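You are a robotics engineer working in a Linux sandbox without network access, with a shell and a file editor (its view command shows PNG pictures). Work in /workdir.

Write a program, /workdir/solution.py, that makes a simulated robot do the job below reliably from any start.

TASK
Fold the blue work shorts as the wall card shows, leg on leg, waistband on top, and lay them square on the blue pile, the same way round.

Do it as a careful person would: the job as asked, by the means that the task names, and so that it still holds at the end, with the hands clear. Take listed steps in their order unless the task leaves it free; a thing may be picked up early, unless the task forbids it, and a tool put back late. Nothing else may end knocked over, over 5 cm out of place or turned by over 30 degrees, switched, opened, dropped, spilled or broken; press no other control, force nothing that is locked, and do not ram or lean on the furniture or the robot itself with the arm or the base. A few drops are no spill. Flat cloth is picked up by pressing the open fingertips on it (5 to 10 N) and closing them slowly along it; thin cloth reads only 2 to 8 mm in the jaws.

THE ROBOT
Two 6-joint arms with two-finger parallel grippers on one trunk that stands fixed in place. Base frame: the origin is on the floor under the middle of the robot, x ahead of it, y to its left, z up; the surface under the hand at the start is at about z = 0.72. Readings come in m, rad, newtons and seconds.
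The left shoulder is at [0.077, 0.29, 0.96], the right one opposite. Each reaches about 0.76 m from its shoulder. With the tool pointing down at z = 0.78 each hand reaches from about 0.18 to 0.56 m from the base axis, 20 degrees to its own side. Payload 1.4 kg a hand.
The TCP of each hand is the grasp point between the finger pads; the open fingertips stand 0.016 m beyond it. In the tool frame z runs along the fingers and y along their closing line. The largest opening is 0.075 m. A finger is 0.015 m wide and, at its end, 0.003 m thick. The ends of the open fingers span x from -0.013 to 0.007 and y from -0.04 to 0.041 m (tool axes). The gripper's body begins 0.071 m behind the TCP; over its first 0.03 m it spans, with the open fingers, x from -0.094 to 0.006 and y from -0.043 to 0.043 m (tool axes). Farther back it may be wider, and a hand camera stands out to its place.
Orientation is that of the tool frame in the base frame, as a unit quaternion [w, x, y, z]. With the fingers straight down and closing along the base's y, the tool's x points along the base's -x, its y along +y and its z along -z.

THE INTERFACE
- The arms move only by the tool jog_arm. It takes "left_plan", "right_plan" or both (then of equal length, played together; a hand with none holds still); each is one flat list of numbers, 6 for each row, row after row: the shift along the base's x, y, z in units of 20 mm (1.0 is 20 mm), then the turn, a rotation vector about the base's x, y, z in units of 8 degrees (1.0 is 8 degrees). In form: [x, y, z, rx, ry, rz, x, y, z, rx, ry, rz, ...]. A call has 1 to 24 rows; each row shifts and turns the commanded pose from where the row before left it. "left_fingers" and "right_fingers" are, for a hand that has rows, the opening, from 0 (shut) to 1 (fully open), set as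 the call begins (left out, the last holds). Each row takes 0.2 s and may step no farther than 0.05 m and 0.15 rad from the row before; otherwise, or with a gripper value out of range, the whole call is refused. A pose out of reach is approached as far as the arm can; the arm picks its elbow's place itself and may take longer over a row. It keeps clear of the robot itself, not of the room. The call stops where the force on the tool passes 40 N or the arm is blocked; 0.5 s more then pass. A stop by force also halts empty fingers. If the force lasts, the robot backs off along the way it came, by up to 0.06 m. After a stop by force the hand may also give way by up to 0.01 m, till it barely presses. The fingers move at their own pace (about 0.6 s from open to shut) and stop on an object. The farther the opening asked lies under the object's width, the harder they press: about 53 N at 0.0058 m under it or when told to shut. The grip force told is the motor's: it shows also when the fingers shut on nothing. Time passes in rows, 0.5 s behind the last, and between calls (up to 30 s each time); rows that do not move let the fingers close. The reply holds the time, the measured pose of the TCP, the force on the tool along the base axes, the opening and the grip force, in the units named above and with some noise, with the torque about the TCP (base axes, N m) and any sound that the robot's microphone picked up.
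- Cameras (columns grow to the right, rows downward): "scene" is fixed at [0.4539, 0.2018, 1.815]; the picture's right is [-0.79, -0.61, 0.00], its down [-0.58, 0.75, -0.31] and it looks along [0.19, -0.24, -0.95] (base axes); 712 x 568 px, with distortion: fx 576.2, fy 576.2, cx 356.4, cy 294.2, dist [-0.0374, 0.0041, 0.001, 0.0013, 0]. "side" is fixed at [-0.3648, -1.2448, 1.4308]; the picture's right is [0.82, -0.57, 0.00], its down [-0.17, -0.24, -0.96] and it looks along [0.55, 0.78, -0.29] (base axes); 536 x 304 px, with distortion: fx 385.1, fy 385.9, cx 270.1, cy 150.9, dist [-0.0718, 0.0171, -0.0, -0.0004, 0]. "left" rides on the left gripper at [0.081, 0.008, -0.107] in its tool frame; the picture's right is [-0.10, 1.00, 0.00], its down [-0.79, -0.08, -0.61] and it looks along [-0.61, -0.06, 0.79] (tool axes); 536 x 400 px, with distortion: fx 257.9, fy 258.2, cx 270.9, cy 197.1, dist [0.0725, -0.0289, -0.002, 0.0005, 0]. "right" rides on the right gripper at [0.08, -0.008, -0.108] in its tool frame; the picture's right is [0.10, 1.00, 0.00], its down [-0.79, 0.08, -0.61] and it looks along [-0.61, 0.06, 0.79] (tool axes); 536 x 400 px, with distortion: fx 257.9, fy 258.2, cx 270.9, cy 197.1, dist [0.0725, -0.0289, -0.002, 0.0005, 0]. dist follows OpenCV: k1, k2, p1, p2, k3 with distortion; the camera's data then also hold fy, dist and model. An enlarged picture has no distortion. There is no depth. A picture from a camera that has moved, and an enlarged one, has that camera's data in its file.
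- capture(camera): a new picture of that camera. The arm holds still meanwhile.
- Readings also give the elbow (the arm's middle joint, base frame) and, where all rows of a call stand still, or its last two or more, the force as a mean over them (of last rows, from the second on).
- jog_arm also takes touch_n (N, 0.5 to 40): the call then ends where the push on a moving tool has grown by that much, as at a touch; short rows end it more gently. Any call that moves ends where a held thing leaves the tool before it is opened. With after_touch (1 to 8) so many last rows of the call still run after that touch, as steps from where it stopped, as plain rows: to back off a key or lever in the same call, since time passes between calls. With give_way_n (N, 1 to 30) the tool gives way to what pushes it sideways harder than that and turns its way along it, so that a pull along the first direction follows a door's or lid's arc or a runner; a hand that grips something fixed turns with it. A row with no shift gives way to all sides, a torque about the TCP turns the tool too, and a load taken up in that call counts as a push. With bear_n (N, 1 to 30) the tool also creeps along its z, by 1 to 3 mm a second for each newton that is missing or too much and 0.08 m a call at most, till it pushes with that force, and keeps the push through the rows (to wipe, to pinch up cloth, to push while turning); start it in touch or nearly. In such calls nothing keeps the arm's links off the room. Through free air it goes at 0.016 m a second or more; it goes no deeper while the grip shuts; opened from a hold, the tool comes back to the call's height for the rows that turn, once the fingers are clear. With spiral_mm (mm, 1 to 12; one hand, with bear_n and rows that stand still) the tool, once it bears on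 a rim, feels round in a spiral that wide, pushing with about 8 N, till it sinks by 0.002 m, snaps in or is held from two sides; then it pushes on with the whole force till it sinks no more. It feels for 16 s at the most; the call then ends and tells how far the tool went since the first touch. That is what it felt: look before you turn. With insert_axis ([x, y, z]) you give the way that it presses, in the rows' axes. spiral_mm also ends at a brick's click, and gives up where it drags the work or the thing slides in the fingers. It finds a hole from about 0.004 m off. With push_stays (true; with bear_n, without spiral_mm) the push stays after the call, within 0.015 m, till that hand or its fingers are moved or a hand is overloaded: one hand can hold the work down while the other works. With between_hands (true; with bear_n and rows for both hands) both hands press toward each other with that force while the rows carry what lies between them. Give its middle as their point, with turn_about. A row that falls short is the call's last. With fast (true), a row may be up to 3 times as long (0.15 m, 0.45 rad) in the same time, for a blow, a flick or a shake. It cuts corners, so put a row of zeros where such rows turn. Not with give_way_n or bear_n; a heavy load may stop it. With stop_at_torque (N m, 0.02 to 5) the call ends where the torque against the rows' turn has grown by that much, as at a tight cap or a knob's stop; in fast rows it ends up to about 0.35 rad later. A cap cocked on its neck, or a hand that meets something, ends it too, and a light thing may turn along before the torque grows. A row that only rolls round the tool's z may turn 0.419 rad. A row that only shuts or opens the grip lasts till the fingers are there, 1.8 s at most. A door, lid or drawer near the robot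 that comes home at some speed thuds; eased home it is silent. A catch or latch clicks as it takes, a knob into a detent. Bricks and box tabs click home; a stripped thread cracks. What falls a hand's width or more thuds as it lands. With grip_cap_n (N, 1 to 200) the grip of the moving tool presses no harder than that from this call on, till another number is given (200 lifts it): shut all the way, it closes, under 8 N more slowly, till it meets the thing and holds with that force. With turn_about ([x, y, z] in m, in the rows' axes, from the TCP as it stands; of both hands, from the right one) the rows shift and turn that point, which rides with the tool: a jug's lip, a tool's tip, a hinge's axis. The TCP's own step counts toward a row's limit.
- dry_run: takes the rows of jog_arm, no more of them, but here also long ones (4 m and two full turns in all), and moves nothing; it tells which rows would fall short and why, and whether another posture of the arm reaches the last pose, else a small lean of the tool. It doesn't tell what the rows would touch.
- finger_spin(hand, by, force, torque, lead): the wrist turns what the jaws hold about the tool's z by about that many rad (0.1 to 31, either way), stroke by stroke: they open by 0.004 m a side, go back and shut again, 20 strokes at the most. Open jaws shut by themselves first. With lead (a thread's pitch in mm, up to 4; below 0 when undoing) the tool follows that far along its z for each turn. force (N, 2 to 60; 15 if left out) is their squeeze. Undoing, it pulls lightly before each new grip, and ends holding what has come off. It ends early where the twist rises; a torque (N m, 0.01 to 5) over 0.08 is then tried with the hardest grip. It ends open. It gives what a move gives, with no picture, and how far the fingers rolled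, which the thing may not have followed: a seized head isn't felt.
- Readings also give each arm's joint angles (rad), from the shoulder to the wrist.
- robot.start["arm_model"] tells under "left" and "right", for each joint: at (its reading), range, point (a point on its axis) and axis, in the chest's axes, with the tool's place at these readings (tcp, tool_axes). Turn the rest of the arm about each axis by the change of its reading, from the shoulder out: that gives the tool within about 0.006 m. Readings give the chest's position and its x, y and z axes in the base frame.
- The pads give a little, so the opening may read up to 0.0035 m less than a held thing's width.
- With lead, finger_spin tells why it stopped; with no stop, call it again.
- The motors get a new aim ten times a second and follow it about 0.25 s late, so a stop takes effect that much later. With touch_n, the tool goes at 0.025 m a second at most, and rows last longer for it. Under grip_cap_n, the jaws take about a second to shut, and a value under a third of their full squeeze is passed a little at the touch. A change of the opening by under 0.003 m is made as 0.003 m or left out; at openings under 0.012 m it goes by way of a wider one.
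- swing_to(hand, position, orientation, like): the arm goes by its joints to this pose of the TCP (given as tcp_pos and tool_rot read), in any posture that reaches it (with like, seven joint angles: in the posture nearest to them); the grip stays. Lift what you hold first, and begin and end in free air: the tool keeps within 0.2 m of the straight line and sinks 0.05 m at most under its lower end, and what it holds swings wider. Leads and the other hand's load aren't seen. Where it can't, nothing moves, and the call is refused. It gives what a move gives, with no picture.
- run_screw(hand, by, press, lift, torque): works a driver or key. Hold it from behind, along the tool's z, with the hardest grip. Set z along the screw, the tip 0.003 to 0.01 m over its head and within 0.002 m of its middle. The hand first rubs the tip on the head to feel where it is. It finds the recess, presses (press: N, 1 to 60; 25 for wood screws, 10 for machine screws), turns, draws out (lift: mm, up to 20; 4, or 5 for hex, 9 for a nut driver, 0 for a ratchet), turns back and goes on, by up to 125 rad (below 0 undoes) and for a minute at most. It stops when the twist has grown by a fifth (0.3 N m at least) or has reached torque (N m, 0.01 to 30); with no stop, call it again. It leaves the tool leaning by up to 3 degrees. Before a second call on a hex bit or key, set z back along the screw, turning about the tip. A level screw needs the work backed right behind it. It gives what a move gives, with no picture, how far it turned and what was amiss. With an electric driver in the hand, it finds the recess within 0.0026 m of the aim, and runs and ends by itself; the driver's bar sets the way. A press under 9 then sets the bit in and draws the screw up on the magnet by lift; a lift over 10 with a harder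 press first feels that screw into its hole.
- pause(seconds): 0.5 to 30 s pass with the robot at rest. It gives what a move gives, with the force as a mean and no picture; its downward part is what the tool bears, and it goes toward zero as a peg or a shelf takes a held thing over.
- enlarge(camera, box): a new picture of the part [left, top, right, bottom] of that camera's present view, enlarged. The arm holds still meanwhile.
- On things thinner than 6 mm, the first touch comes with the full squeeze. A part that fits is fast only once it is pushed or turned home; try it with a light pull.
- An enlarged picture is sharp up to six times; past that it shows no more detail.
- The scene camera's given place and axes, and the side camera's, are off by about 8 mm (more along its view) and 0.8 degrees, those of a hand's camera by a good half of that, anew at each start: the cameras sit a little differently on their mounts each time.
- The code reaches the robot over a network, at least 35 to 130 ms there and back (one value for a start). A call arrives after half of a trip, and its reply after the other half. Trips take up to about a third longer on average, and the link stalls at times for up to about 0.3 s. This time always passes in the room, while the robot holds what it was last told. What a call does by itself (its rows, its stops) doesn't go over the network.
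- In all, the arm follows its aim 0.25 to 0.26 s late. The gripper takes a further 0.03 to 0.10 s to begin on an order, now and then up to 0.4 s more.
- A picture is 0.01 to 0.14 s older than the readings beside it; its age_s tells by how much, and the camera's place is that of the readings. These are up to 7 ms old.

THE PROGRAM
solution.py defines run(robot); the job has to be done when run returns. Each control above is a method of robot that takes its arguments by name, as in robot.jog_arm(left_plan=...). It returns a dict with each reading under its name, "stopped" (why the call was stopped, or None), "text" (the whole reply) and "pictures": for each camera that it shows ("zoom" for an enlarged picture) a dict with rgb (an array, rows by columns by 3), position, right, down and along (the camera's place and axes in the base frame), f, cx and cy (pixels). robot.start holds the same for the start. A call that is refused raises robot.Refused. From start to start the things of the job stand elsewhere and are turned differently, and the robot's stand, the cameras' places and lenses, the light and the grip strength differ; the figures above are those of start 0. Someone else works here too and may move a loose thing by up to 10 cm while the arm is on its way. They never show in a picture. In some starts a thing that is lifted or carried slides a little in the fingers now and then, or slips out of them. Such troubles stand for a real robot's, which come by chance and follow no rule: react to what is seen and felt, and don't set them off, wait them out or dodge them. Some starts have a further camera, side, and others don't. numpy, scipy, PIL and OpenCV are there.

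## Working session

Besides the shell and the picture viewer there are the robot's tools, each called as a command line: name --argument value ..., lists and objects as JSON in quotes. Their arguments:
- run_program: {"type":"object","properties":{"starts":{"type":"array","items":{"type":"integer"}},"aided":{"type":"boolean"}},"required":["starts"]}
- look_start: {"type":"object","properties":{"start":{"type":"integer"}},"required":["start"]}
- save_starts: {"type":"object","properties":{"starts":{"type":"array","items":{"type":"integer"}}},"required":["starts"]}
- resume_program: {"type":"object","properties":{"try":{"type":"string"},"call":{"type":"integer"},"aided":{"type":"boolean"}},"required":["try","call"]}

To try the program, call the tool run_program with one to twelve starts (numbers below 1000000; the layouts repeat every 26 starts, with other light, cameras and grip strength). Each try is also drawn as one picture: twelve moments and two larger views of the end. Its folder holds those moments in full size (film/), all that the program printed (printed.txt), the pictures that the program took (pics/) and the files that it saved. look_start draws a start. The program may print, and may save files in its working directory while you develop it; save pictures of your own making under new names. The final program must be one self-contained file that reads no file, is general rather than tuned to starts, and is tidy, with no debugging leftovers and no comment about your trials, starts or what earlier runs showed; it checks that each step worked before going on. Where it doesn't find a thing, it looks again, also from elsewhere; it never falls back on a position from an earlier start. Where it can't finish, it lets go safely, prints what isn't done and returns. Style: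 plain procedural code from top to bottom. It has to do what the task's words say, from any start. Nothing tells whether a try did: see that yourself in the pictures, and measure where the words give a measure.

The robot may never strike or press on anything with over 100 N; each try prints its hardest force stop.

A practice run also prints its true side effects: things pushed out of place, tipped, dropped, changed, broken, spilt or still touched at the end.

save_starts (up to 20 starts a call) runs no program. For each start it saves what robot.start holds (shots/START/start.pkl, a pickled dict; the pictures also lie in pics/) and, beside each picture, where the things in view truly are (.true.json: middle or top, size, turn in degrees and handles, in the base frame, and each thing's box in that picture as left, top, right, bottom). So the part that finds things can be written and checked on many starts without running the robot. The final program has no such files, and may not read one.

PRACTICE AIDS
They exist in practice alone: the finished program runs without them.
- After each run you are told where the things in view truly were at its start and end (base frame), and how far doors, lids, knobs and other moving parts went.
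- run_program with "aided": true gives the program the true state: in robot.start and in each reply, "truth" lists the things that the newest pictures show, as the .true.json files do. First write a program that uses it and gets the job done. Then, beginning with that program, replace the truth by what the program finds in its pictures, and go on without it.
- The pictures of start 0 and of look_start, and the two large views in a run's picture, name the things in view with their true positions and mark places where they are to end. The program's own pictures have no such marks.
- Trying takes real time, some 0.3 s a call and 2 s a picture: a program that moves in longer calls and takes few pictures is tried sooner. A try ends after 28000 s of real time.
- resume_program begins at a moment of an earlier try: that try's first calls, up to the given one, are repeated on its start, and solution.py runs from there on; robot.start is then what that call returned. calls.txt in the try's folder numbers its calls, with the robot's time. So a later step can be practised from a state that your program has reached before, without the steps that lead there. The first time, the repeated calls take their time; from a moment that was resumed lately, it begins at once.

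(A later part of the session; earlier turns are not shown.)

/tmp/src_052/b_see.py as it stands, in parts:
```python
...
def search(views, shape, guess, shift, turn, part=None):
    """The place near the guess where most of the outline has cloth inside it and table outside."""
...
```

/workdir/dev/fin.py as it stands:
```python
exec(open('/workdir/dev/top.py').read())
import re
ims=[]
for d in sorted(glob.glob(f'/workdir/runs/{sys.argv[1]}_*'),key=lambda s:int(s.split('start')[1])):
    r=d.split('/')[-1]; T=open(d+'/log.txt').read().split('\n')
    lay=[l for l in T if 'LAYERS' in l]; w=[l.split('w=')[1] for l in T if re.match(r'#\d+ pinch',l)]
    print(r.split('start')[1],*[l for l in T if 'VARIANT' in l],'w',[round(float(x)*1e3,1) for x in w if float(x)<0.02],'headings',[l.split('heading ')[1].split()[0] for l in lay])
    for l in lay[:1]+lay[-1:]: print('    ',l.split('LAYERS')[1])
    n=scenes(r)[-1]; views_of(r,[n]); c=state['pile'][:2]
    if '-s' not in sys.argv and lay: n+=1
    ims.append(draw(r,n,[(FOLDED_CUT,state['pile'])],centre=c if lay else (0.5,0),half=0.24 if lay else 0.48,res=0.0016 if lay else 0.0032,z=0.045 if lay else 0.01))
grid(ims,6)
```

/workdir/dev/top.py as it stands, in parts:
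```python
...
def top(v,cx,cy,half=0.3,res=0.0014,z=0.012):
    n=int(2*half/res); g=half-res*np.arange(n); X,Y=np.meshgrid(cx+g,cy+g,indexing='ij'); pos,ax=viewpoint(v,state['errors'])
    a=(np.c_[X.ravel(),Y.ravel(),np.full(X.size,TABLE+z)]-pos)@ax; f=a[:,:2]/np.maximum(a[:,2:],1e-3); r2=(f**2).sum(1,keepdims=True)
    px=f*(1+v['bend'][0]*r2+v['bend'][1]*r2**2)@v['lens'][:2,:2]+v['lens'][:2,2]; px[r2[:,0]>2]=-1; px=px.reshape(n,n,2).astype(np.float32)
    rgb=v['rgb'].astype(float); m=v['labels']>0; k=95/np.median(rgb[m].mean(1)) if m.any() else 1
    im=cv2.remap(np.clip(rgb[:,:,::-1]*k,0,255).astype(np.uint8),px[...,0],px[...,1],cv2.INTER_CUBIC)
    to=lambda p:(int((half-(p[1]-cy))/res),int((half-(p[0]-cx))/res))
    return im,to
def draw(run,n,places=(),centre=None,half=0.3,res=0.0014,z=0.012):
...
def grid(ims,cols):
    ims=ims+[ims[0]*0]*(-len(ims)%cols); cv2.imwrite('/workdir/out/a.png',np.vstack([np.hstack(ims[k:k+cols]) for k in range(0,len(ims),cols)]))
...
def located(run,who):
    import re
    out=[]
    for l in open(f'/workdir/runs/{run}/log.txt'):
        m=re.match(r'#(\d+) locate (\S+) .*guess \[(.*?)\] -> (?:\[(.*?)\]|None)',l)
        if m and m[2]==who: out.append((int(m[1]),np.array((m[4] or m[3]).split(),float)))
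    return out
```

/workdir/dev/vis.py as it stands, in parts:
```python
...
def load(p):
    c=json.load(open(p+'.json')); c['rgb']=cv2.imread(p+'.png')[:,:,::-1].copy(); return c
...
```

```bash
cd /workdir; python dev/k11.py 062; python dev/fin.py 062; grep -nE "^#(7[6-9]|8[0-9]) " runs/062_start24/log.txt | cut -c1-200
```

```text
062_start0   headings [-1.6 -2.8 -3.9] edges [-3.  0. -2.  7.] size [-4.  1.] mid [-1.  2.] centre [-16.  25.] nl [-123.  165.] nr [-142. -114.] own [-90. 122.] top 0.782
062_start9   headings [-3.8 -4.7 -5.2] edges [  3. -19.   9. -10.] size [-13.  -3.] mid [  6. -17.] centre [-10.   5.] nl [-110.  149.] nr [-136. -134.] own [-94. 126.] top 0.779
062_start11  headings [-0.9  1.6  3. ] edges [ -8.  15.  -2. -23.] size [  4. -38.] mid [-5. -5.] centre [-16.  11.] nl [-147.  125.] nr [-134. -115.] own [-95.  96.] top 0.785
062_start18  headings [-1.8 -2.5 -2.8] edges [-7. -8. -2.  3.] size [2. 5.] mid [-2. -5.] centre [-20.  21.] nl [-133.  161.] nr [-146. -119.] own [-85. 124.] top 0.781
062_start20  headings [1.8 0.1 0.3] edges [10. 13.  2.  6.] size [-9. -5.] mid [ 5. 10.] centre [-13.  29.] nl [-129.  163.] nr [-127. -111.] own [-90. 115.] top 0.779
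062_start21  headings [0.2 1.3 2.9] edges [-4. 11.  3.  0.] size [  5. -12.] mid [0. 5.] centre [-19.  26.] nl [-143.  150.] nr [-130. -113.] own [-93. 111.] top 0.783
062_start23  headings [-2.3 -2.9 -3.6] edges [ -8. -12.   3.  -1.] size [1. 4.] mid [-2. -9.] centre [-14.  19.] nl [-129.  158.] nr [-147. -116.] own [-84. 122.] top 0.782
062_start24  headings [ 1.1  0.7 -1. ] edges [ 0.  7.  1. -4.] size [  2. -12.] mid [-1.  0.] centre [-16.  22.] nl [-134.  151.] nr [-139. -120.] own [-87. 110.] top 0.782
062_start25  headings [ 3.7  1.8 -1.1] edges [ 9. -0. 10.  2.] size [ 5. -2.] mid [ 6. -4.] centre [-8. 21.] nl [-125.  147.] nr [-130. -121.] own [-87. 121.] top 0.779
062_start35  headings [ 0.1 -1.4  0.4] edges [ 12. -13.   9. -10.] size [-1.  1.] mid [ 10. -12.] centre [-9. 10.] nl [-127.  149.] nr [-125. -138.] own [-92. 125.] top 0.779
062_start44  headings [-0.4 -0.9 -0.1] edges [ 5.  6.  7. -3.] size [  3. -11.] mid [6. 1.] centre [-16.  24.] nl [-133.  156.] nr [-134. -114.] own [-91. 116.] top 0.782
062_start45  headings [4.6 5.  5.9] edges [-3. 15.  5.  2.] size [ -7. -20.] mid [6. 1.] centre [-11.  20.] nl [-142.  135.] nr [-115. -128.] own [-94.  97.] top 0.782
[ 0.1 -0.4 -0.4 -0.9 -7.6  2.3 -2.7] [ 2.3  2.6  3.1  5.8 11.7  4.3  7.1]
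0 w [2.7, 2.2, 7.8, 8.6] headings ['-20.4', '-41.5', '-32.4', '0.9']
      hitch [ -40. -352.] B-B' [-41.   7.] A-A' [-7.  7.] B' [  58. -141.] edges [ -31. -506.   45. -484.] heading -20.4 top 0.788
      hitch [-150.  -85.] B-B' [-38. -11.] A-A' [-7. 11.] B' [  60. -142.] edges [-3.  0. -2.  7.] heading 0.9 top 0.782
9 w [3.2, 2.2, 6.8, 7.2] headings ['-21.8', '-37.1', '-30.3', '-2.6']
      hitch [ -10. -360.] B-B' [-21.  15.] A-A' [1. 4.] B' [  56. -148.] edges [   6. -508.   80. -484.] heading -21.8 top 0.784
      hitch [-124.  -98.] B-B' [-21.   3.] A-A' [-0.  6.] B' [  56. -150.] edges [  3. -19.   9. -10.] heading -2.6 top 0.779
11 w [2.9, 2.2, 6.4, 8.6] headings ['-17.8', '-45.2', '-38.2', '4.6']
      hitch [ -42. -353.] B-B' [-46.   3.] A-A' [-7. 18.] B' [  75. -110.] edges [  -7. -491.   47. -488.] heading -17.8 top 0.793
      hitch [-144.  -78.] B-B' [-36. -11.] A-A' [-10.  21.] B' [  73. -115.] edges [ -8.  15.  -2. -23.] heading 4.6 top 0.785
18 w [4.1, 1.9, 8.6, 7.2] headings ['-18.8', '-24.0', '-21.6', '-0.8']
      hitch [  53. -344.] B-B' [-22.  27.] A-A' [-12.  -8.] B' [  50. -154.] edges [  73. -496.  143. -469.] heading -18.8 top 0.791
      hitch [ -90. -103.] B-B' [-23.  -6.] A-A' [-14.  -5.] B' [  51. -155.] edges [-7. -8. -2.  3.] heading -0.8 top 0.781
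20 w [2.9, 2.4, 8.5, 9.1] headings ['-22.2', '-39.6', '-32.5', '3.7']
      hitch [ -27. -350.] B-B' [-19.  33.] A-A' [-6.  6.] B' [  55. -149.] edges [ -18. -511.   57. -475.] heading -22.2 top 0.788
      hitch [-163. -106.] B-B' [-17.   5.] A-A' [-6.  9.] B' [  57. -147.] edges [10. 13.  2.  6.] heading 3.7 top 0.779
21 w [7.4, 2.3, 5.9, 8.6] headings ['-25.4', '-42.0', '-33.2', '0.4']
      hitch [ -22. -349.] B-B' [-31.  31.] A-A' [-10.  16.] B' [  51. -144.] edges [  11. -508.   74. -483.] heading -25.4 top 0.789
      hitch [-143.  -97.] B-B' [-17.  15.] A-A' [-12.  19.] B' [  54. -145.] edges [-4. 11.  3.  0.] heading 0.4 top 0.783
23 w [2.9, 2.3, 7.8, 8.6] headings ['-7.6', '-14.9', '-14.9', '1.6']
      hitch [  83. -334.] B-B' [-59.  -8.] A-A' [-0.  4.] B' [  69. -128.] edges [ 126. -459.  169. -462.] heading -7.6 top 0.797
      hitch [ -76. -114.] B-B' [-63. -27.] A-A' [-3.  7.] B' [  66. -133.] edges [ -8. -12.   3.  -1.] heading 1.6 top 0.782
24 w [3.1, 2.3, 7.8, 8.0] headings ['-21.2', '-33.2', '-27.5', '3.8']
      hitch [ -13. -353.] B-B' [-48.  16.] A-A' [40. -4.] B' [  84. -139.] edges [  -5. -506.   67. -482.] heading -21.2 top 0.791
      hitch [-113.  -91.] B-B' [-44.  -4.] A-A' [-8.  2.] B' [  60. -141.] edges [ 0.  7.  1. -4.] heading 3.8 top 0.782
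25 w [4.5, 2.1, 6.7, 9.2] headings ['-19.4', '-44.5', '-32.9', '4.9']
      hitch [ -74. -348.] B-B' [-17.  26.] A-A' [-13. -15.] B' [  51. -154.] edges [ -64. -501.    9. -475.] heading -19.4 top 0.785
      hitch [-186.  -79.] B-B' [-16.  -2.] A-A' [-12. -12.] B' [  52. -152.] edges [ 9. -0. 10.  2.] heading 4.9 top 0.779
35 w [2.9, 2.2, 8.3, 7.0] headings ['-21.3', '-35.9', '-30.2', '0.7']
      hitch [  -8. -358.] B-B' [-22.  18.] A-A' [-9. -8.] B' [  49. -153.] edges [  13. -499.   84. -472.] heading -21.3 top 0.79
      hitch [-124.  -94.] B-B' [-16.  -5.] A-A' [-10.  -7.] B' [  52. -151.] edges [ 12. -13.   9. -10.] heading 0.7 top 0.779
44 w [2.6, 1.7, 8.9, 8.6] headings ['-23.5', '-30.1', '-24.7', '-0.6']
      hitch [  52. -349.] B-B' [-16.  28.] A-A' [-17.  -5.] B' [  50. -147.] edges [  78. -494.  144. -469.] heading -23.5 top 0.793
      hitch [ -92. -105.] B-B' [-13.  -0.] A-A' [-18.  -4.] B' [  50. -149.] edges [ 5.  6.  7. -3.] heading -0.6 top 0.782
45 w [3.2, 2.5, 7.8, 7.4] headings ['-20.1', '-40.4', '-31.5', '6.4']
      hitch [ -38. -351.] B-B' [-37.  18.] A-A' [-1. 15.] B' [  64. -133.] edges [ -13. -507.   57. -483.] heading -20.1 top 0.788
      hitch [-154.  -86.] B-B' [-30.  -6.] A-A' [-2. 18.] B' [  63. -134.] edges [-3. 15.  5.  2.] heading 6.4 top 0.782
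100:#76 TRUTH slide [[0.268, -0.314, 0.722], [0.76, -0.32, 0.723], [0.66, 0.152, 0.725], [0.266, 0.171, 0.73]] top 0.761 centre [ 0.469 -0.071] open 0.92
101:#76 locate bring_leg ['s', 'l', 'r'] guess [ 0.561 -0.272 91.924] -> [  0.561  -0.191 112.748] agree 0.96 differ 0.00 doubt [0.072 0.066 0.61 ] n 86
102:#77 hover        t=101.6 l p=[0.271 0.15  0.797] e=[-1. -1.  7.] r=[-1. -0.  0.] z=[ 0.   -0.02 -1.  ] F=[1.2, 0.3, 1.6] w=0.0445
103:#77 hover        t=101.6 r p=[ 0.265 -0.275  0.797] e=[1. 3. 7.] r=[ 1. -0. -1.] z=[ 0.09  0.02 -1.  ] F=[-0.3, -0.6, 0.6] w=0.0448
104:#80 TRUTH approach [[0.268, -0.314, 0.722], [0.76, -0.32, 0.723], [0.66, 0.152, 0.725], [0.266, 0.171, 0.73]] top 0.761 centre [ 0.469 -0.071] open 0.92
105:#80 locate find_again ['s', 'l', 'r'] guess [ 0.43  -0.313 86.001] -> [ 0.467 -0.31  90.523] agree 1.00 differ 0.00 doubt [0.1   0.07  0.581] n 66
106:#80 locate find_again ['s', 'l', 'r'] guess [  0.561  -0.191 112.748] -> [  0.563  -0.186 113.34 ] agree 0.96 differ 0.00 doubt [0.039 0.04  0.406] n 101
107:#81 press        t=104.2 l p=[0.272 0.142 0.724] e=[-2.  2.  1.] r=[ 0.  0. -0.] z=[-0.    0.01 -1.  ] F=[0.5, 0.2, 0.1] w=0.0445
108:#81 press        t=104.2 r p=[ 0.265 -0.277  0.722] e=[-1. -1. -1.] r=[-0.  0.  1.] z=[ 0.08  0.01 -1.  ] F=[-0.8, -0.2, 2.0] w=0.0447
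110:#82 press        t=106.3 l p=[0.272 0.141 0.721] e=[ 1. -1. -2.] r=[-0. -0.  0.] z=[ 0.    0.01 -1.  ] F=[-2.2, 0.0, 9.2] w=0.0444
111:#82 press        t=106.3 r p=[ 0.265 -0.277  0.722] e=[-0.  0. -0.] r=[-0.  0. -0.] z=[ 0.08  0.01 -1.  ] F=[-1.8, -0.5, 10.1] w=0.0448
112:#83 pinch        t=107.9 l p=[0.28  0.139 0.723] e=[ 9. -3. -1.] r=[ 0. -2. -0.] z=[ 0.03  0.01 -1.  ] F=[-1.1, 0.6, 10.2] w=0.0031
113:#83 pinch        t=107.9 r p=[ 0.269 -0.277  0.721] e=[ 3.  0. -1.] r=[-0. -1. -0.] z=[ 0.1   0.01 -1.  ] F=[-1.5, 0.6, 10.0] w=0.0023
114:#84 fold_leg_on_leg t=110.2 l p=[0.279 0.137 0.804] e=[  7.  -4. -16.] r=[-1. -2. -0.] z=[-0.31 -0.01 -0.95] F=[-2.3, 1.6, 0.1] w=0.0027
115:#84 fold_leg_on_leg t=110.2 r p=[ 0.275 -0.28   0.894] e=[-1. -1. -6.] r=[ 0. -0.  0.] z=[-0.25  0.   -0.97] F=[-1.8, -0.2, -1.1] w=0.0023
116:#85 fold_leg_on_leg t=112.6 l p=[0.267 0.143 0.938] e=[-8.  1. -2.] r=[-0.  2.  0.] z=[-0.04 -0.   -1.  ] F=[1.2, 0.2, -2.0] w=0.0027
117:#85 fold_leg_on_leg t=112.6 r p=[ 0.226 -0.258  1.066] e=[ 1.  5. -4.] r=[ 1.  1. -0.] z=[ 0.47  0.07 -0.88] F=[-0.3, -0.2, -4.1] w=0.0023
118:#88 TRUTH fold_leg_on_leg [[0.213, -0.282, 1.061], [0.677, -0.266, 0.724], [0.493, 0.18, 0.726], [0.265, 0.164, 0.948]] top 1.078 centre [ 0.369 -0.063] open 0.69
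119:#88 locate fold_leg_on_leg ['s', 'l', 'r'] guess [ 0.345 -0.306 96.   ] -> [ 0.363 -0.321 98.449] agree 0.79 differ 0.01 doubt [0.05  0.065 0.21 ] n 329
120:#88 locate update_ends ['s', 'l', 'r'] guess [ 0.363 -0.321 98.449] -> [ 0.348 -0.318 96.168] agree 1.00 differ 0.00 doubt [0.056 0.044 0.312] n 158
121:#88 locate update_ends ['s', 'l', 'r'] guess [ 0.363 -0.321 98.449] -> [ 0.358 -0.301 96.439] agree 1.00 differ 0.00 doubt [0.088 0.07  0.501] n 137
122:#89 fold_leg_on_leg t=117.5 l p=[0.448 0.15  0.773] e=[-6.  3.  3.] r=[ 0.  1. -0.] z=[-0.31 -0.05 -0.95] F=[-9.2, 3.9, -0.7] w=0.0027
123:#89 fold_leg_on_leg t=117.5 r p=[ 0.601 -0.24   0.788] e=[-1.  4.  3.] r=[-0.  1. -1.] z=[ 0.15  0.01 -0.99] F=[-10.2, -1.5, -1.4] w=0.0023
```

View /workdir/out/a.png

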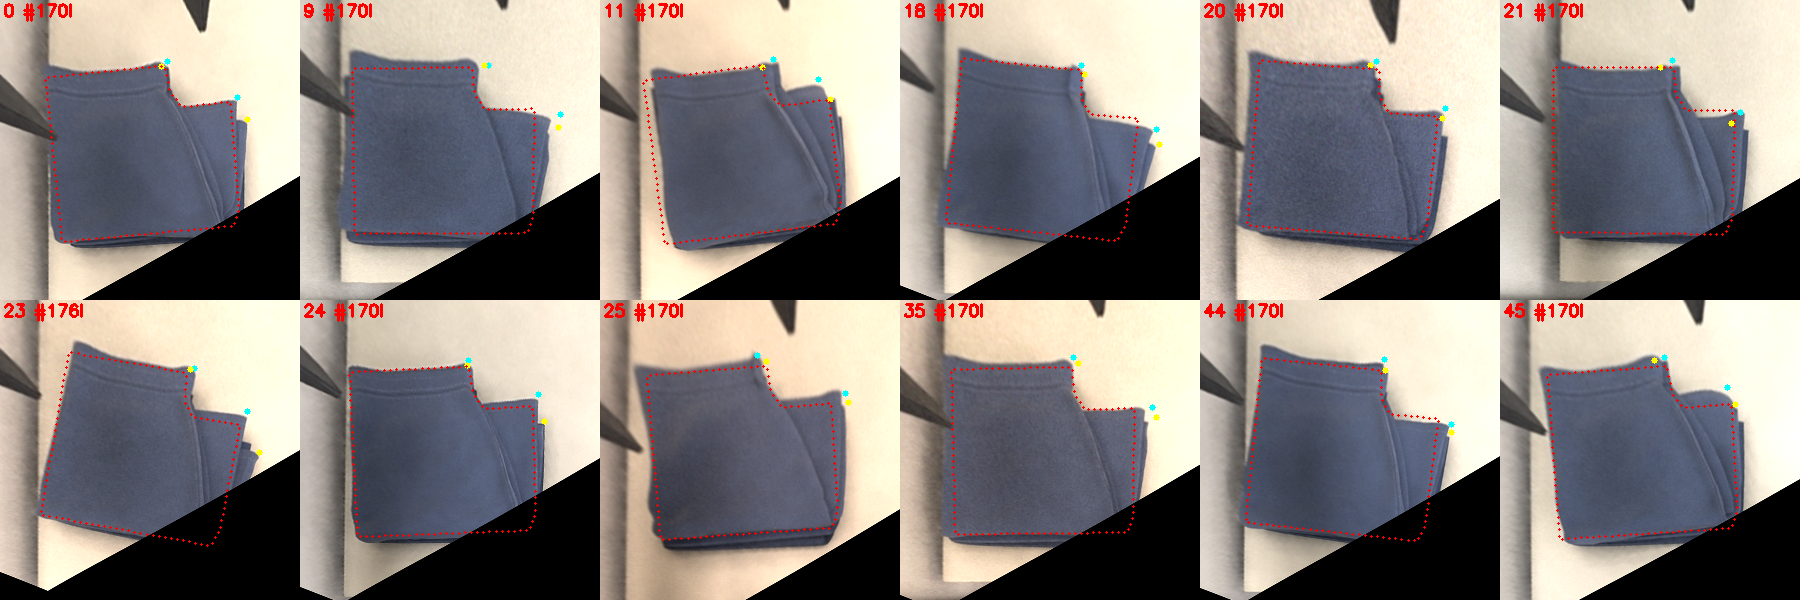

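```bash
cd /workdir && cat > dev/k18.py <<'EOF'
import sys,glob,re,numpy as np
def spin(a): c,s=np.cos(np.radians(a)),np.sin(np.radians(a)); return np.array([[c,-s],[s,c]])
for R in sys.argv[1:]:
  rows=[]
  for d in sorted(glob.glob(f'/workdir/runs/{R}_*'),key=lambda s:int(s.split('start')[1])%26):
    T=open(d+'/log.txt').read().split('\n'); s=int(d.split('start')[1])
    tr=[(i,l) for i,l in enumerate(T) if ' TRUTH ' in l]
    def cs(l): return np.array(eval(re.search(r'(\[\[.*\]\])',l)[1]))
    f=[(i,l) for i,l in tr if 'fold_leg_on_leg' in l]
    if len(f)<3: continue
    nxt=[l for i,l in tr if i>f[-1][0] and 'slide' in l]
    out=[]
    for l in [f[-1][1]]+nxt[:1]:
        c=cs(l)[:,:2]; h=np.degrees(np.arctan2(*(c[2]-c[1])[::-1]))-14.2
        out+=[*((c[0]-c[1])@spin(h)*1e3),*((c[3]-c[2])@spin(h)*1e3),np.linalg.norm(c[2]-c[1])*1e3]
    lay=[l for l in T if 'LAYERS' in l]
    g=lambda l,k:np.array(re.search(re.escape(k)+r' \[(.*?)\]',l)[1].split(),float)
    if not lay: continue
    out+=[*g(lay[0],"B-B'"),*g(lay[-1],"B-B'"),*g(lay[-1]," B'")]
    print(f'{R} {s:3d} L{s%26:2d}',' | '.join(' '.join(f'{x:4.0f}' for x in out[a:b]) for a,b in((0,5),(5,10),(10,12),(12,14),(14,16)))); rows.append(out)
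  print('mean      ',np.mean(rows,0).round()); print('sd        ',np.std(rows,0).round())
EOF
python dev/k18.py 050 052 062; python dev/k11.py 050 052 | cut -c1-110
```

```text
050  26 L 0    1   18   -5    8  487 |    1   18   -5    4  494 |  -38   19 |  -37   -8 |   63 -138
050  27 L 1    5    6   -2   -3  488 |    4    4   -2   -6  494 |  -26    1 |  -25  -15 |   65 -138
050  28 L 2    4   20   -7   10  487 |    4   22   -5    5  493 |  -39   19 |  -39  -11 |   62 -143
050  29 L 3    7   17   -4    4  485 |    6   15   -4    0  493 |  -35   -0 |  -31  -20 |   61 -140
050  31 L 5    3   26   -3    6  488 |    1   20   -7   -1  494 |  -13   23 |  -16   -4 |   48 -161
050  32 L 6    0   20   -1    7  485 |    1   20   -4    4  493 |  -21   14 |  -22  -14 |   62 -133
050  35 L 9   -3   14  -12  -19  484 |   -4   14  -12  -21  495 |  -55   20 |  -17  -18 |   57 -142
050  36 L10    1   20   -5   10  490 |    1   19   -4    8  493 |  -25   16 |  -23    8 |   68 -135
050  38 L12    2   19   -6    4  487 |    1   15   -7    1  494 |  -39   37 |  -18  -10 |   52 -153
050  41 L15    6   25    5   16  485 |    6   21    3   13  492 |  -55   27 |  -51  -14 |   62 -141
050  44 L18   -3   21   -4    5  487 |   -3   22   -5    2  495 |  -41   41 |  -13    1 |   56 -151
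050  45 L19    1   23   -4   18  488 |    2   24   -3   15  494 |  -34   36 |  -29    7 |   62 -140
mean       [   2.   19.   -4.    5.  487.    2.   18.   -5.    2.  494.  -35.   21.
  -27.   -8.   60. -143.]
sd         [ 3.  5.  4.  9.  2.  3.  5.  3.  9.  1. 12. 12. 11.  9.  5.  8.]
052  53 L 1    4   18    1   10  486 |    3   16    0    5  493 |  -28   17 |  -26  -10 |   55 -153
052  54 L 2    2   15   -4   -1  488 |    3   16   -4   -4  495 |  -29   16 |  -30  -13 |   57 -146
052  55 L 3   -0   19   -8    3  484 |    0   19   -9   -1  494 |  -42   34 |  -17   -4 |   63 -141
052  30 L 4   11   13   -3    1  486 |   10   11   -3   -5  494 |  -33   24 |  -33  -13 |   58 -149
052  33 L 7    4   24   -2   12  487 |    5   24   -2   10  493 |  -48   37 |  -37   -2 |   62 -140
052  34 L 8    4   21   -3    3  487 |    3   14   -4   -2  494 |  -39    4 |  -39  -25 |   61 -141
052  61 L 9    5   10   -7  -13  478 |    2    9   -8  -15  495 |  -21   12 |  -25  -15 |   53 -155
052  37 L11   15   21    4   18  489 |   15   17    4   15  493 |  -45   13 |  -38  -14 |   71 -127
052  39 L13    5    5   -1   -3  485 |    4    5   -0   -8  492 |  -39    7 |  -39  -19 |   64 -143
052  40 L14    6   31   -6    9  487 |    2   29   -8    5  494 |  -27   34 |  -26    3 |   52 -151
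052  42 L16   -0   18   -4    4  483 |   -1   19   -7   -2  494 |  -17   31 |  -14   16 |   57 -146
052  43 L17   11   23   -5    6  489 |    5   22   -6    1  495 |  -22   19 |  -24   -7 |   54 -152
mean       [   6.   18.   -3.    4.  486.    4.   17.   -4.   -0.  494.  -32.   21.
  -29.   -9.   59. -145.]
sd         [ 5.  6.  3.  8.  3.  4.  6.  4.  8.  1. 10. 11.  8. 10.  5.  7.]
062   0 L 0    5   23   -2   11  486 |    3   21   -4    7  494 |  -41    7 |  -38  -11 |   60 -142
062   9 L 9    7   23    2    6  485 |    4   22   -2   -0  494 |  -21   15 |  -21    3 |   56 -150
062  35 L 9    2   27   -7   -6  484 |   -2   26   -7  -10  495 |  -22   18 |  -16   -5 |   52 -151
062  11 L11    8   18    1   18  487 |    8   16    1   14  494 |  -46    3 |  -36  -11 |   73 -115
062  44 L18   -4   23   -6    3  485 |   -5   25   -6   -3  494 |  -16   28 |  -13   -0 |   50 -149
062  18 L18   -1   26   -3   -8  484 |   -2   27   -4  -11  493 |  -22   27 |  -23   -6 |   51 -155
062  45 L19    6   15   -1   17  486 |    6   17    0   12  493 |  -37   18 |  -30   -6 |   63 -134
062  20 L20    6   25   -8   11  488 |    2   27   -8    7  494 |  -19   33 |  -17    5 |   57 -147
062  21 L21    3   22   -2   14  486 |    3   20   -2   11  492 |  -31   31 |  -17   15 |   54 -145
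062  23 L23   13   -1   -1    3  488 |   12    6    2    1  494 |  -59   -8 |  -63  -27 |   66 -133
062  24 L24    5   19   -3    9  485 |    5   19   -2    6  493 |  -48   16 |  -44   -4 |   60 -141
062  25 L25    3   20   -6   -7  488 |    2   17   -7  -10  494 |  -17   26 |  -16   -2 |   52 -152
mean       [   4.   20.   -3.    6.  486.    3.   20.   -3.    2.  494.  -32.   18.
  -28.   -4.   58. -143.]
sd         [ 4.  7.  3.  9.  2.  4.  6.  3.  9.  1. 14. 12. 14. 10.  7. 11.]
050_start26  headings [3.8 3.2 3.4] edges [ 7. 23.  9. 19.] size [-9. -8.] mid [11. 16.] centre [-7. 36.] nl [
050_start27  headings [-0.3  0.3 -0.4] edges [ 4. 10. -1.  1.] size [-5. -9.] mid [2. 5.] centre [-13.  28.] n
050_start28  headings [ 1.  -0.6  0. ] edges [ 4.  3. -4.  6.] size [-8.  4.] mid [-0.  5.] centre [-17.  27.]
050_start29  headings [5.2 5.4 3.1] edges [ 3. 16. 12. 24.] size [3. 1.] mid [ 8. 11.] centre [-3. 36.] nl [-1
050_start31  headings [ 1.5  0.5 -0.9] edges [12. -6.  2.  8.] size [-8. 15.] mid [6. 1.] centre [-15.  26.] n
050_start32  headings [1.  0.5 2.4] edges [ 7. 11.  2. -4.] size [ -8. -15.] mid [5. 3.] centre [-11.  22.] nl
050_start35  headings [-2.6 -3.7 -3.5] edges [  2. -18.   8. -15.] size [-4. -3.] mid [  7. -17.] centre [-8. 
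050_start36  headings [-0.4 -1.4 -1.2] edges [18. 18.  2.  1.] size [-18. -19.] mid [11. 10.] centre [ 0. 28.]
050_start38  headings [ 0.  -0.   0.9] edges [ 9. -1.  5.  6.] size [-4.  7.] mid [7. 3.] centre [-9. 29.] nl 
050_start41  headings [-1.3 -3.4 -4.6] edges [-14.  -5.  -2.   8.] size [3. 6.] mid [-8. -1.] centre [-20.  24
050_start44  headings [ 0.5 -0.1 -5.3] edges [-5. -1. -5. -2.] size [-0. -1.] mid [-5. -1.] centre [-15.  20.]
050_start45  headings [-4.2 -5.9 -5. ] edges [ 1. 14.  4. 18.] size [-15. -11.] mid [ 4. 14.] centre [-16.  34
052_start30  headings [-0.5 -2.  -1.5] edges [16. -8. -1.  7.] size [-19.  11.] mid [ 9. -1.] centre [-8. 23.]
052_start33  headings [2.5 0.7 0.4] edges [ 9. 12.  2.  2.] size [ -6. -10.] mid [4. 6.] centre [-13.  25.] nl
052_start34  headings [-1.9 -2.5 -2.4] edges [ 1. -5.  2.  9.] size [-8.  7.] mid [ 2. -0.] centre [-12.  28.]
052_start37  headings [3.4 2.  5.6] edges [12.  5.  6. -6.] size [-16. -15.] mid [11. -5.] centre [-2. 14.] nl
052_start39  headings [-2.  -0.6 -1.6] edges [ -7.  -8. -10.  -7.] size [-9.  3.] mid [-9. -6.] centre [-24.  
052_start40  headings [-1.2 -3.3 -4.9] edges [-7. -1. -1.  7.] size [3. 1.] mid [-1.  1.] centre [-18.  22.] n
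052_start42  headings [-2.2 -3.6 -1.7] edges [ 3.  7.  0. 10.] size [-7. -7.] mid [-0.  7.] centre [-18.  27.]
052_start43  headings [0.7 0.4 0.4] edges [ 4.  4. -1.  9.] size [-6.  5.] mid [2. 6.] centre [-17.  30.] nl [
052_start53  headings [-0.5 -0.2 -2.4] edges [ 4. -1. -3.  8.] size [-8.  8.] mid [1. 3.] centre [-14.  30.] n
052_start54  headings [3.3 4.  2.8] edges [4. 4. 2. 9.] size [-9. -0.] mid [5. 1.] centre [-15.  27.] nl [-135
052_start55  headings [-1.  -1.2  3.9] edges [ 3. 16. -4.  8.] size [ -5. -12.] mid [-3. 12.] centre [-13.  31
052_start61  headings [ 1.7  1.6 -1.4] edges [ 9. -1. -0. 16.] size [-6. 14.] mid [2. 5.] centre [-12.  33.] n
[ 0.3 -0.4 -0.6 -7.1 -1.1  2.9  3.3] [2.2 2.6 3.  5.7 9.5 5.5 7. ]
```

```bash
cd /workdir && cat dev/top.py; sed -n '/turn_strip\|fold_in_half\|find_strip/p' runs/062_start11/log.txt | cut -c1-220; awk '/fold_leg_on_leg/{f=1} f' runs/062_start11/log.txt | grep -E "TRUTH|pinch|LAYERS" | cut -c1-220
```

```text
"top.py RUN_startS:n[:shape:x,y,th] ...  calibrated top-down crops with truth corners"
exec(open('/workdir/dev/off.py').read())
def top(v,cx,cy,half=0.3,res=0.0014,z=0.012):
    n=int(2*half/res); g=half-res*np.arange(n); X,Y=np.meshgrid(cx+g,cy+g,indexing='ij'); pos,ax=viewpoint(v,state['errors'])
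    a=(np.c_[X.ravel(),Y.ravel(),np.full(X.size,TABLE+z)]-pos)@ax; f=a[:,:2]/np.maximum(a[:,2:],1e-3); r2=(f**2).sum(1,keepdims=True)
    px=f*(1+v['bend'][0]*r2+v['bend'][1]*r2**2)@v['lens'][:2,:2]+v['lens'][:2,2]; px[r2[:,0]>2]=-1; px=px.reshape(n,n,2).astype(np.float32)
    rgb=v['rgb'].astype(float); m=v['labels']>0; k=95/np.median(rgb[m].mean(1)) if m.any() else 1
    im=cv2.remap(np.clip(rgb[:,:,::-1]*k,0,255).astype(np.uint8),px[...,0],px[...,1],cv2.INTER_CUBIC)
    to=lambda p:(int((half-(p[1]-cy))/res),int((half-(p[0]-cx))/res))
    return im,to
def draw(run,n,places=(),centre=None,half=0.3,res=0.0014,z=0.012):
    v=views_of(run,[n])[0]; t=[t for p in LOG['pics'] if 0<=p['n']-n<=2 for t in p['truth'] or [] if 'own_corners' in t]; fr=LOG.get('frame')
    c=centre if centre is not None else on_table(fr,t[0]['centre'][:2])
    im,to=top(v,*c,half,res,z)
    if t and fr is not None:
        for p,col in zip(on_table(fr,np.array(t[0]['own_corners'])[:,:2]),[(0,255,255),(255,255,0)]*1+[(255,255,0),(0,255,255)]): cv2.circle(im,to(p),3,col,-1)
    for o,pl in places:
        if pl is not None:
            for p in on_table(pl,rim(o)[0]): cv2.circle(im,to(p),1,(0,0,255),-1)
    cv2.putText(im,run.split('start')[1]+' #%d'%n+v['camera'][0],(3,16),0,0.55,(0,0,255),2); return im
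def grid(ims,cols):
    ims=ims+[ims[0]*0]*(-len(ims)%cols); cv2.imwrite('/workdir/out/a.png',np.vstack([np.hstack(ims[k:k+cols]) for k in range(0,len(ims),cols)]))
def scenes(run):
    L=pickle.load(open(f'/workdir/runs/{run}/log.pkl','rb')); return [p['n'] for p in L['pics'] if p['cam']=='scene']
def located(run,who):
    import re
    out=[]
    for l in open(f'/workdir/runs/{run}/log.txt'):
        m=re.match(r'#(\d+) locate (\S+) .*guess \[(.*?)\] -> (?:\[(.*?)\]|None)',l)
        if m and m[2]==who: out.append((int(m[1]),np.array((m[4] or m[3]).split(),float)))
    return out
#99 locate find_strip ['s', 'l', 'r'] guess [ 0.363 -0.18  98.196] -> [ 0.358 -0.175 97.264] agree 0.97 differ 0.00 doubt [0.035 0.055 0.133] n 496
#103 locate find_strip ['s', 'l', 'r'] guess [ 0.358 -0.175 97.264] -> [ 0.347 -0.166 95.111] agree 0.78 differ 0.01 doubt [0.033 0.023 0.117] n 517
#125 locate find_strip ['s', 'l', 'r'] guess [  0.258   0.24  -12.   ] -> [ 0.242  0.216 -5.939] agree 0.96 differ 0.01 doubt [0.05  0.039 0.13 ] n 493
#136 locate find_strip ['s', 'l', 'r'] guess [ 0.242  0.216 -5.939] -> [ 0.243  0.218 -5.455] agree 0.90 differ 0.01 doubt [0.065 0.023 0.117] n 466
#140 fold_in_half t=182.8 l p=[0.452 0.161 0.795] e=[ -3.  -2. -25.] r=[-0.  1.  1.] z=[ 0.12 -0.1  -0.99] F=[0.7, -0.8, -1.4] w=0.0059
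#140 fold_in_half t=182.8 r p=[ 0.432 -0.032  0.786] e=[ -2.  14. -34.] r=[-0.  1.  1.] z=[ 0.15  0.33 -0.93] F=[1.4, -0.4, -0.7] w=0.0057
#141 fold_in_half t=186.1 l p=[0.694 0.132 1.024] e=[ -6.   1. -16.] r=[ 1.  3. -0.] z=[ 0.78 -0.29 -0.55] F=[-9.4, 1.4, -3.8] w=0.0053
#141 fold_in_half t=186.1 r p=[ 0.641 -0.066  1.028] e=[ -7.   6. -12.] r=[-0.  2.  1.] z=[ 0.85  0.14 -0.5 ] F=[-8.3, -4.7, -4.1] w=0.0056
#142 fold_in_half t=191.0 l p=[0.405 0.205 0.77 ] e=[ 5. -4. 10.] r=[-1. -2. -1.] z=[ 0.48 -0.22 -0.85] F=[2.7, -2.5, -0.2] w=0.0052
#142 fold_in_half t=191.0 r p=[0.352 0.013 0.768] e=[5. 7. 8.] r=[ 2. -1.  0.] z=[ 0.55  0.24 -0.8 ] F=[-0.7, 0.2, 1.5] w=0.0055
#143 fold_in_half t=192.0 r p=[0.349 0.008 0.765] e=[2. 2. 5.] r=[ 1. -1.  0.] z=[ 0.55  0.22 -0.81] F=[-0.3, 0.1, 0.9] w=0.0446
#144 fold_in_half t=195.2 r p=[0.382 0.08  1.033] e=[ 2. -0.  3.] r=[ 0. -1. -0.] z=[ 0.24  0.46 -0.85] F=[-5.0, -4.9, -3.8] w=0.0445
#88 TRUTH fold_leg_on_leg [[0.226, -0.154, 1.057], [0.674, -0.134, 0.723], [0.497, 0.32, 0.727], [0.264, 0.302, 0.951]] top 1.072 centre [0.374 0.075] open 0.68
#92 TRUTH fold_leg_on_leg [[0.599, -0.128, 0.788], [0.674, -0.133, 0.724], [0.499, 0.321, 0.726], [0.446, 0.313, 0.776]] top 0.804 centre [0.456 0.082] open 0.52
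#99 TRUTH fold_leg_on_leg [[0.656, -0.127, 0.735], [0.675, -0.133, 0.722], [0.5, 0.322, 0.725], [0.482, 0.321, 0.738]] top 0.748 centre [0.468 0.082] open 0.51
#103 TRUTH approach [[0.656, -0.127, 0.735], [0.675, -0.133, 0.722], [0.5, 0.322, 0.725], [0.482, 0.321, 0.738]] top 0.748 centre [0.468 0.082] open 0.51
#125 TRUTH slide [[0.214, -0.075, 0.734], [0.204, -0.09, 0.722], [0.694, -0.031, 0.725], [0.697, -0.017, 0.738]] top 0.745 centre [0.464 0.053] open 0.5
#129 TRUTH find_pile [[0.214, -0.075, 0.734], [0.204, -0.09, 0.722], [0.694, -0.031, 0.725], [0.697, -0.017, 0.738]] top 0.745 centre [0.464 0.053] open 0.5
#131 TRUTH find_pile [[0.214, -0.075, 0.734], [0.204, -0.09, 0.722], [0.694, -0.031, 0.725], [0.697, -0.017, 0.738]] top 0.745 centre [0.464 0.053] open 0.5
#136 TRUTH approach [[0.214, -0.075, 0.734], [0.204, -0.09, 0.722], [0.694, -0.031, 0.725], [0.697, -0.017, 0.738]] top 0.745 centre [0.464 0.053] open 0.5
#139 pinch        t=181.1 l p=[0.458 0.152 0.73 ] e=[ 15. -11.   7.] r=[-3. -3.  0.] z=[ 0.04 -0.14 -0.99] F=[-2.7, 1.7, 11.3] w=0.0064
#139 pinch        t=181.1 r p=[ 0.438 -0.029  0.719] e=[12. 17. -4.] r=[ 1. -2. -0.] z=[ 0.06  0.36 -0.93] F=[-3.0, -3.4, 11.0] w=0.0086
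#147 TRUTH lay_on_pile [[0.495, -0.058, 0.721], [0.54, -0.069, 0.721], [0.594, -0.022, 0.725], [0.59, -0.003, 0.74]] top 0.793 centre [0.464 0.088] open 0.28
#147 LAYERS hitch [ -42. -353.] B-B' [-46.   3.] A-A' [-7. 18.] B' [  75. -110.] edges [  -7. -491.   47. -488.] heading -17.8 top 0.793
#150 TRUTH lay_on_pile [[0.39, 0.177, 0.721], [0.425, 0.148, 0.722], [0.495, 0.166, 0.725], [0.5, 0.185, 0.739]] top 0.821 centre [0.431 0.321] open 0.28
#150 LAYERS hitch [  20. -120.] B-B' [-45.   2.] A-A' [-7. 18.] B' [  75. -111.] edges [ -31. -260.   52. -258.] heading -45.2 top 0.821
#153 TRUTH lay_on_pile [[0.406, 0.259, 0.721], [0.445, 0.234, 0.722], [0.516, 0.265, 0.725], [0.519, 0.284, 0.739]] top 0.818 centre [0.437 0.41 ] open 0.28
#153 LAYERS hitch [ 26. -25.] B-B' [-46.   2.] A-A' [-7. 18.] B' [  74. -115.] edges [ -10. -177.   72. -163.] heading -38.2 top 0.818
#170 TRUTH pat_flat [[0.474, 0.432, 0.753], [0.507, 0.451, 0.746], [0.539, 0.523, 0.757], [0.525, 0.541, 0.771]] top 0.785 centre [0.378 0.575] open 0.31
#170 LAYERS hitch [-144.  -78.] B-B' [-36. -11.] A-A' [-10.  21.] B' [  73. -115.] edges [ -8.  15.  -2. -23.] heading 4.6 top 0.785
```

View /workdir/runs/062_start11/film.png

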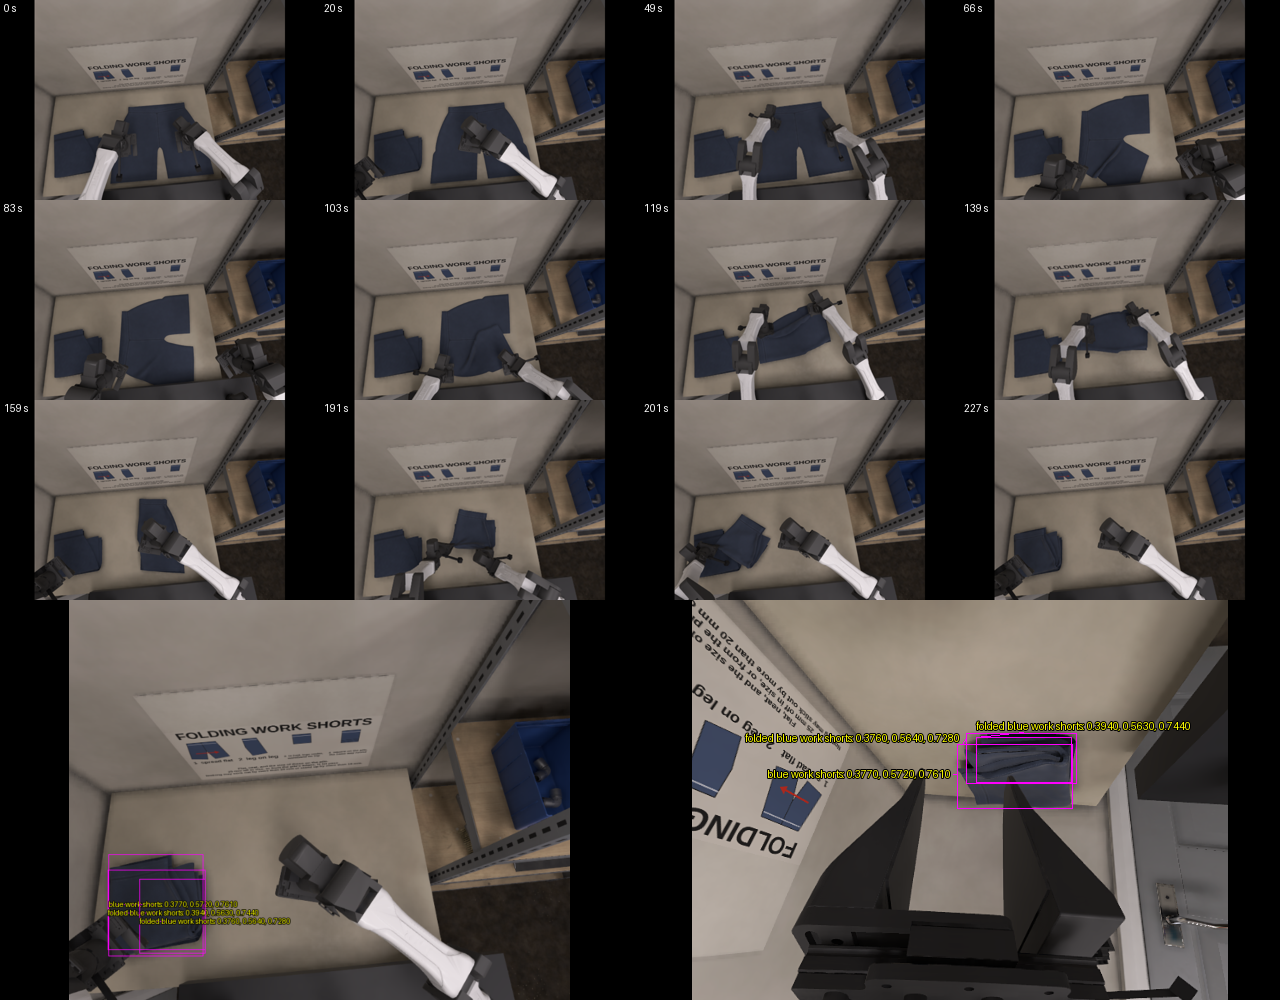

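```bash
cd /workdir && cat > dev/k19.py <<'EOF'
exec(open('/workdir/dev/top.py').read())
import re
ims=[]
for r in sys.argv[1:]:
    T=open(f'/workdir/runs/{r}/log.txt').read().split('\n')
    lay=[int(l.split()[0][1:]) for l in T if 'LAYERS' in l]
    L=pickle.load(open(f'/workdir/runs/{r}/log.pkl','rb'))
    sc=[p['n'] for p in L['pics'] if p['cam']=='scene']; ri=[p['n'] for p in L['pics'] if p['cam']=='right']
    n1=max(n for n in sc if n<=lay[0]); n0=[n for n,_ in located(r,'find_strip')]
    n0=max(n for n in sc if n<=n0[2])
    ims+=[draw(r,n0,half=0.28,res=0.0016),draw(r,n1,half=0.21,res=0.0012),draw(r,max(n for n in ri if n<=lay[0]),half=0.21,res=0.0012),draw(r,max(n for n in ri if n<=lay[2]),half=0.21,res=0.0012)]
ims=[cv2.resize(i,(350,350)) for i in ims]
grid(ims,4)
EOF
python dev/k19.py 062_start11 062_start45 052_start37 062_start20
```

```text
(no output)
```

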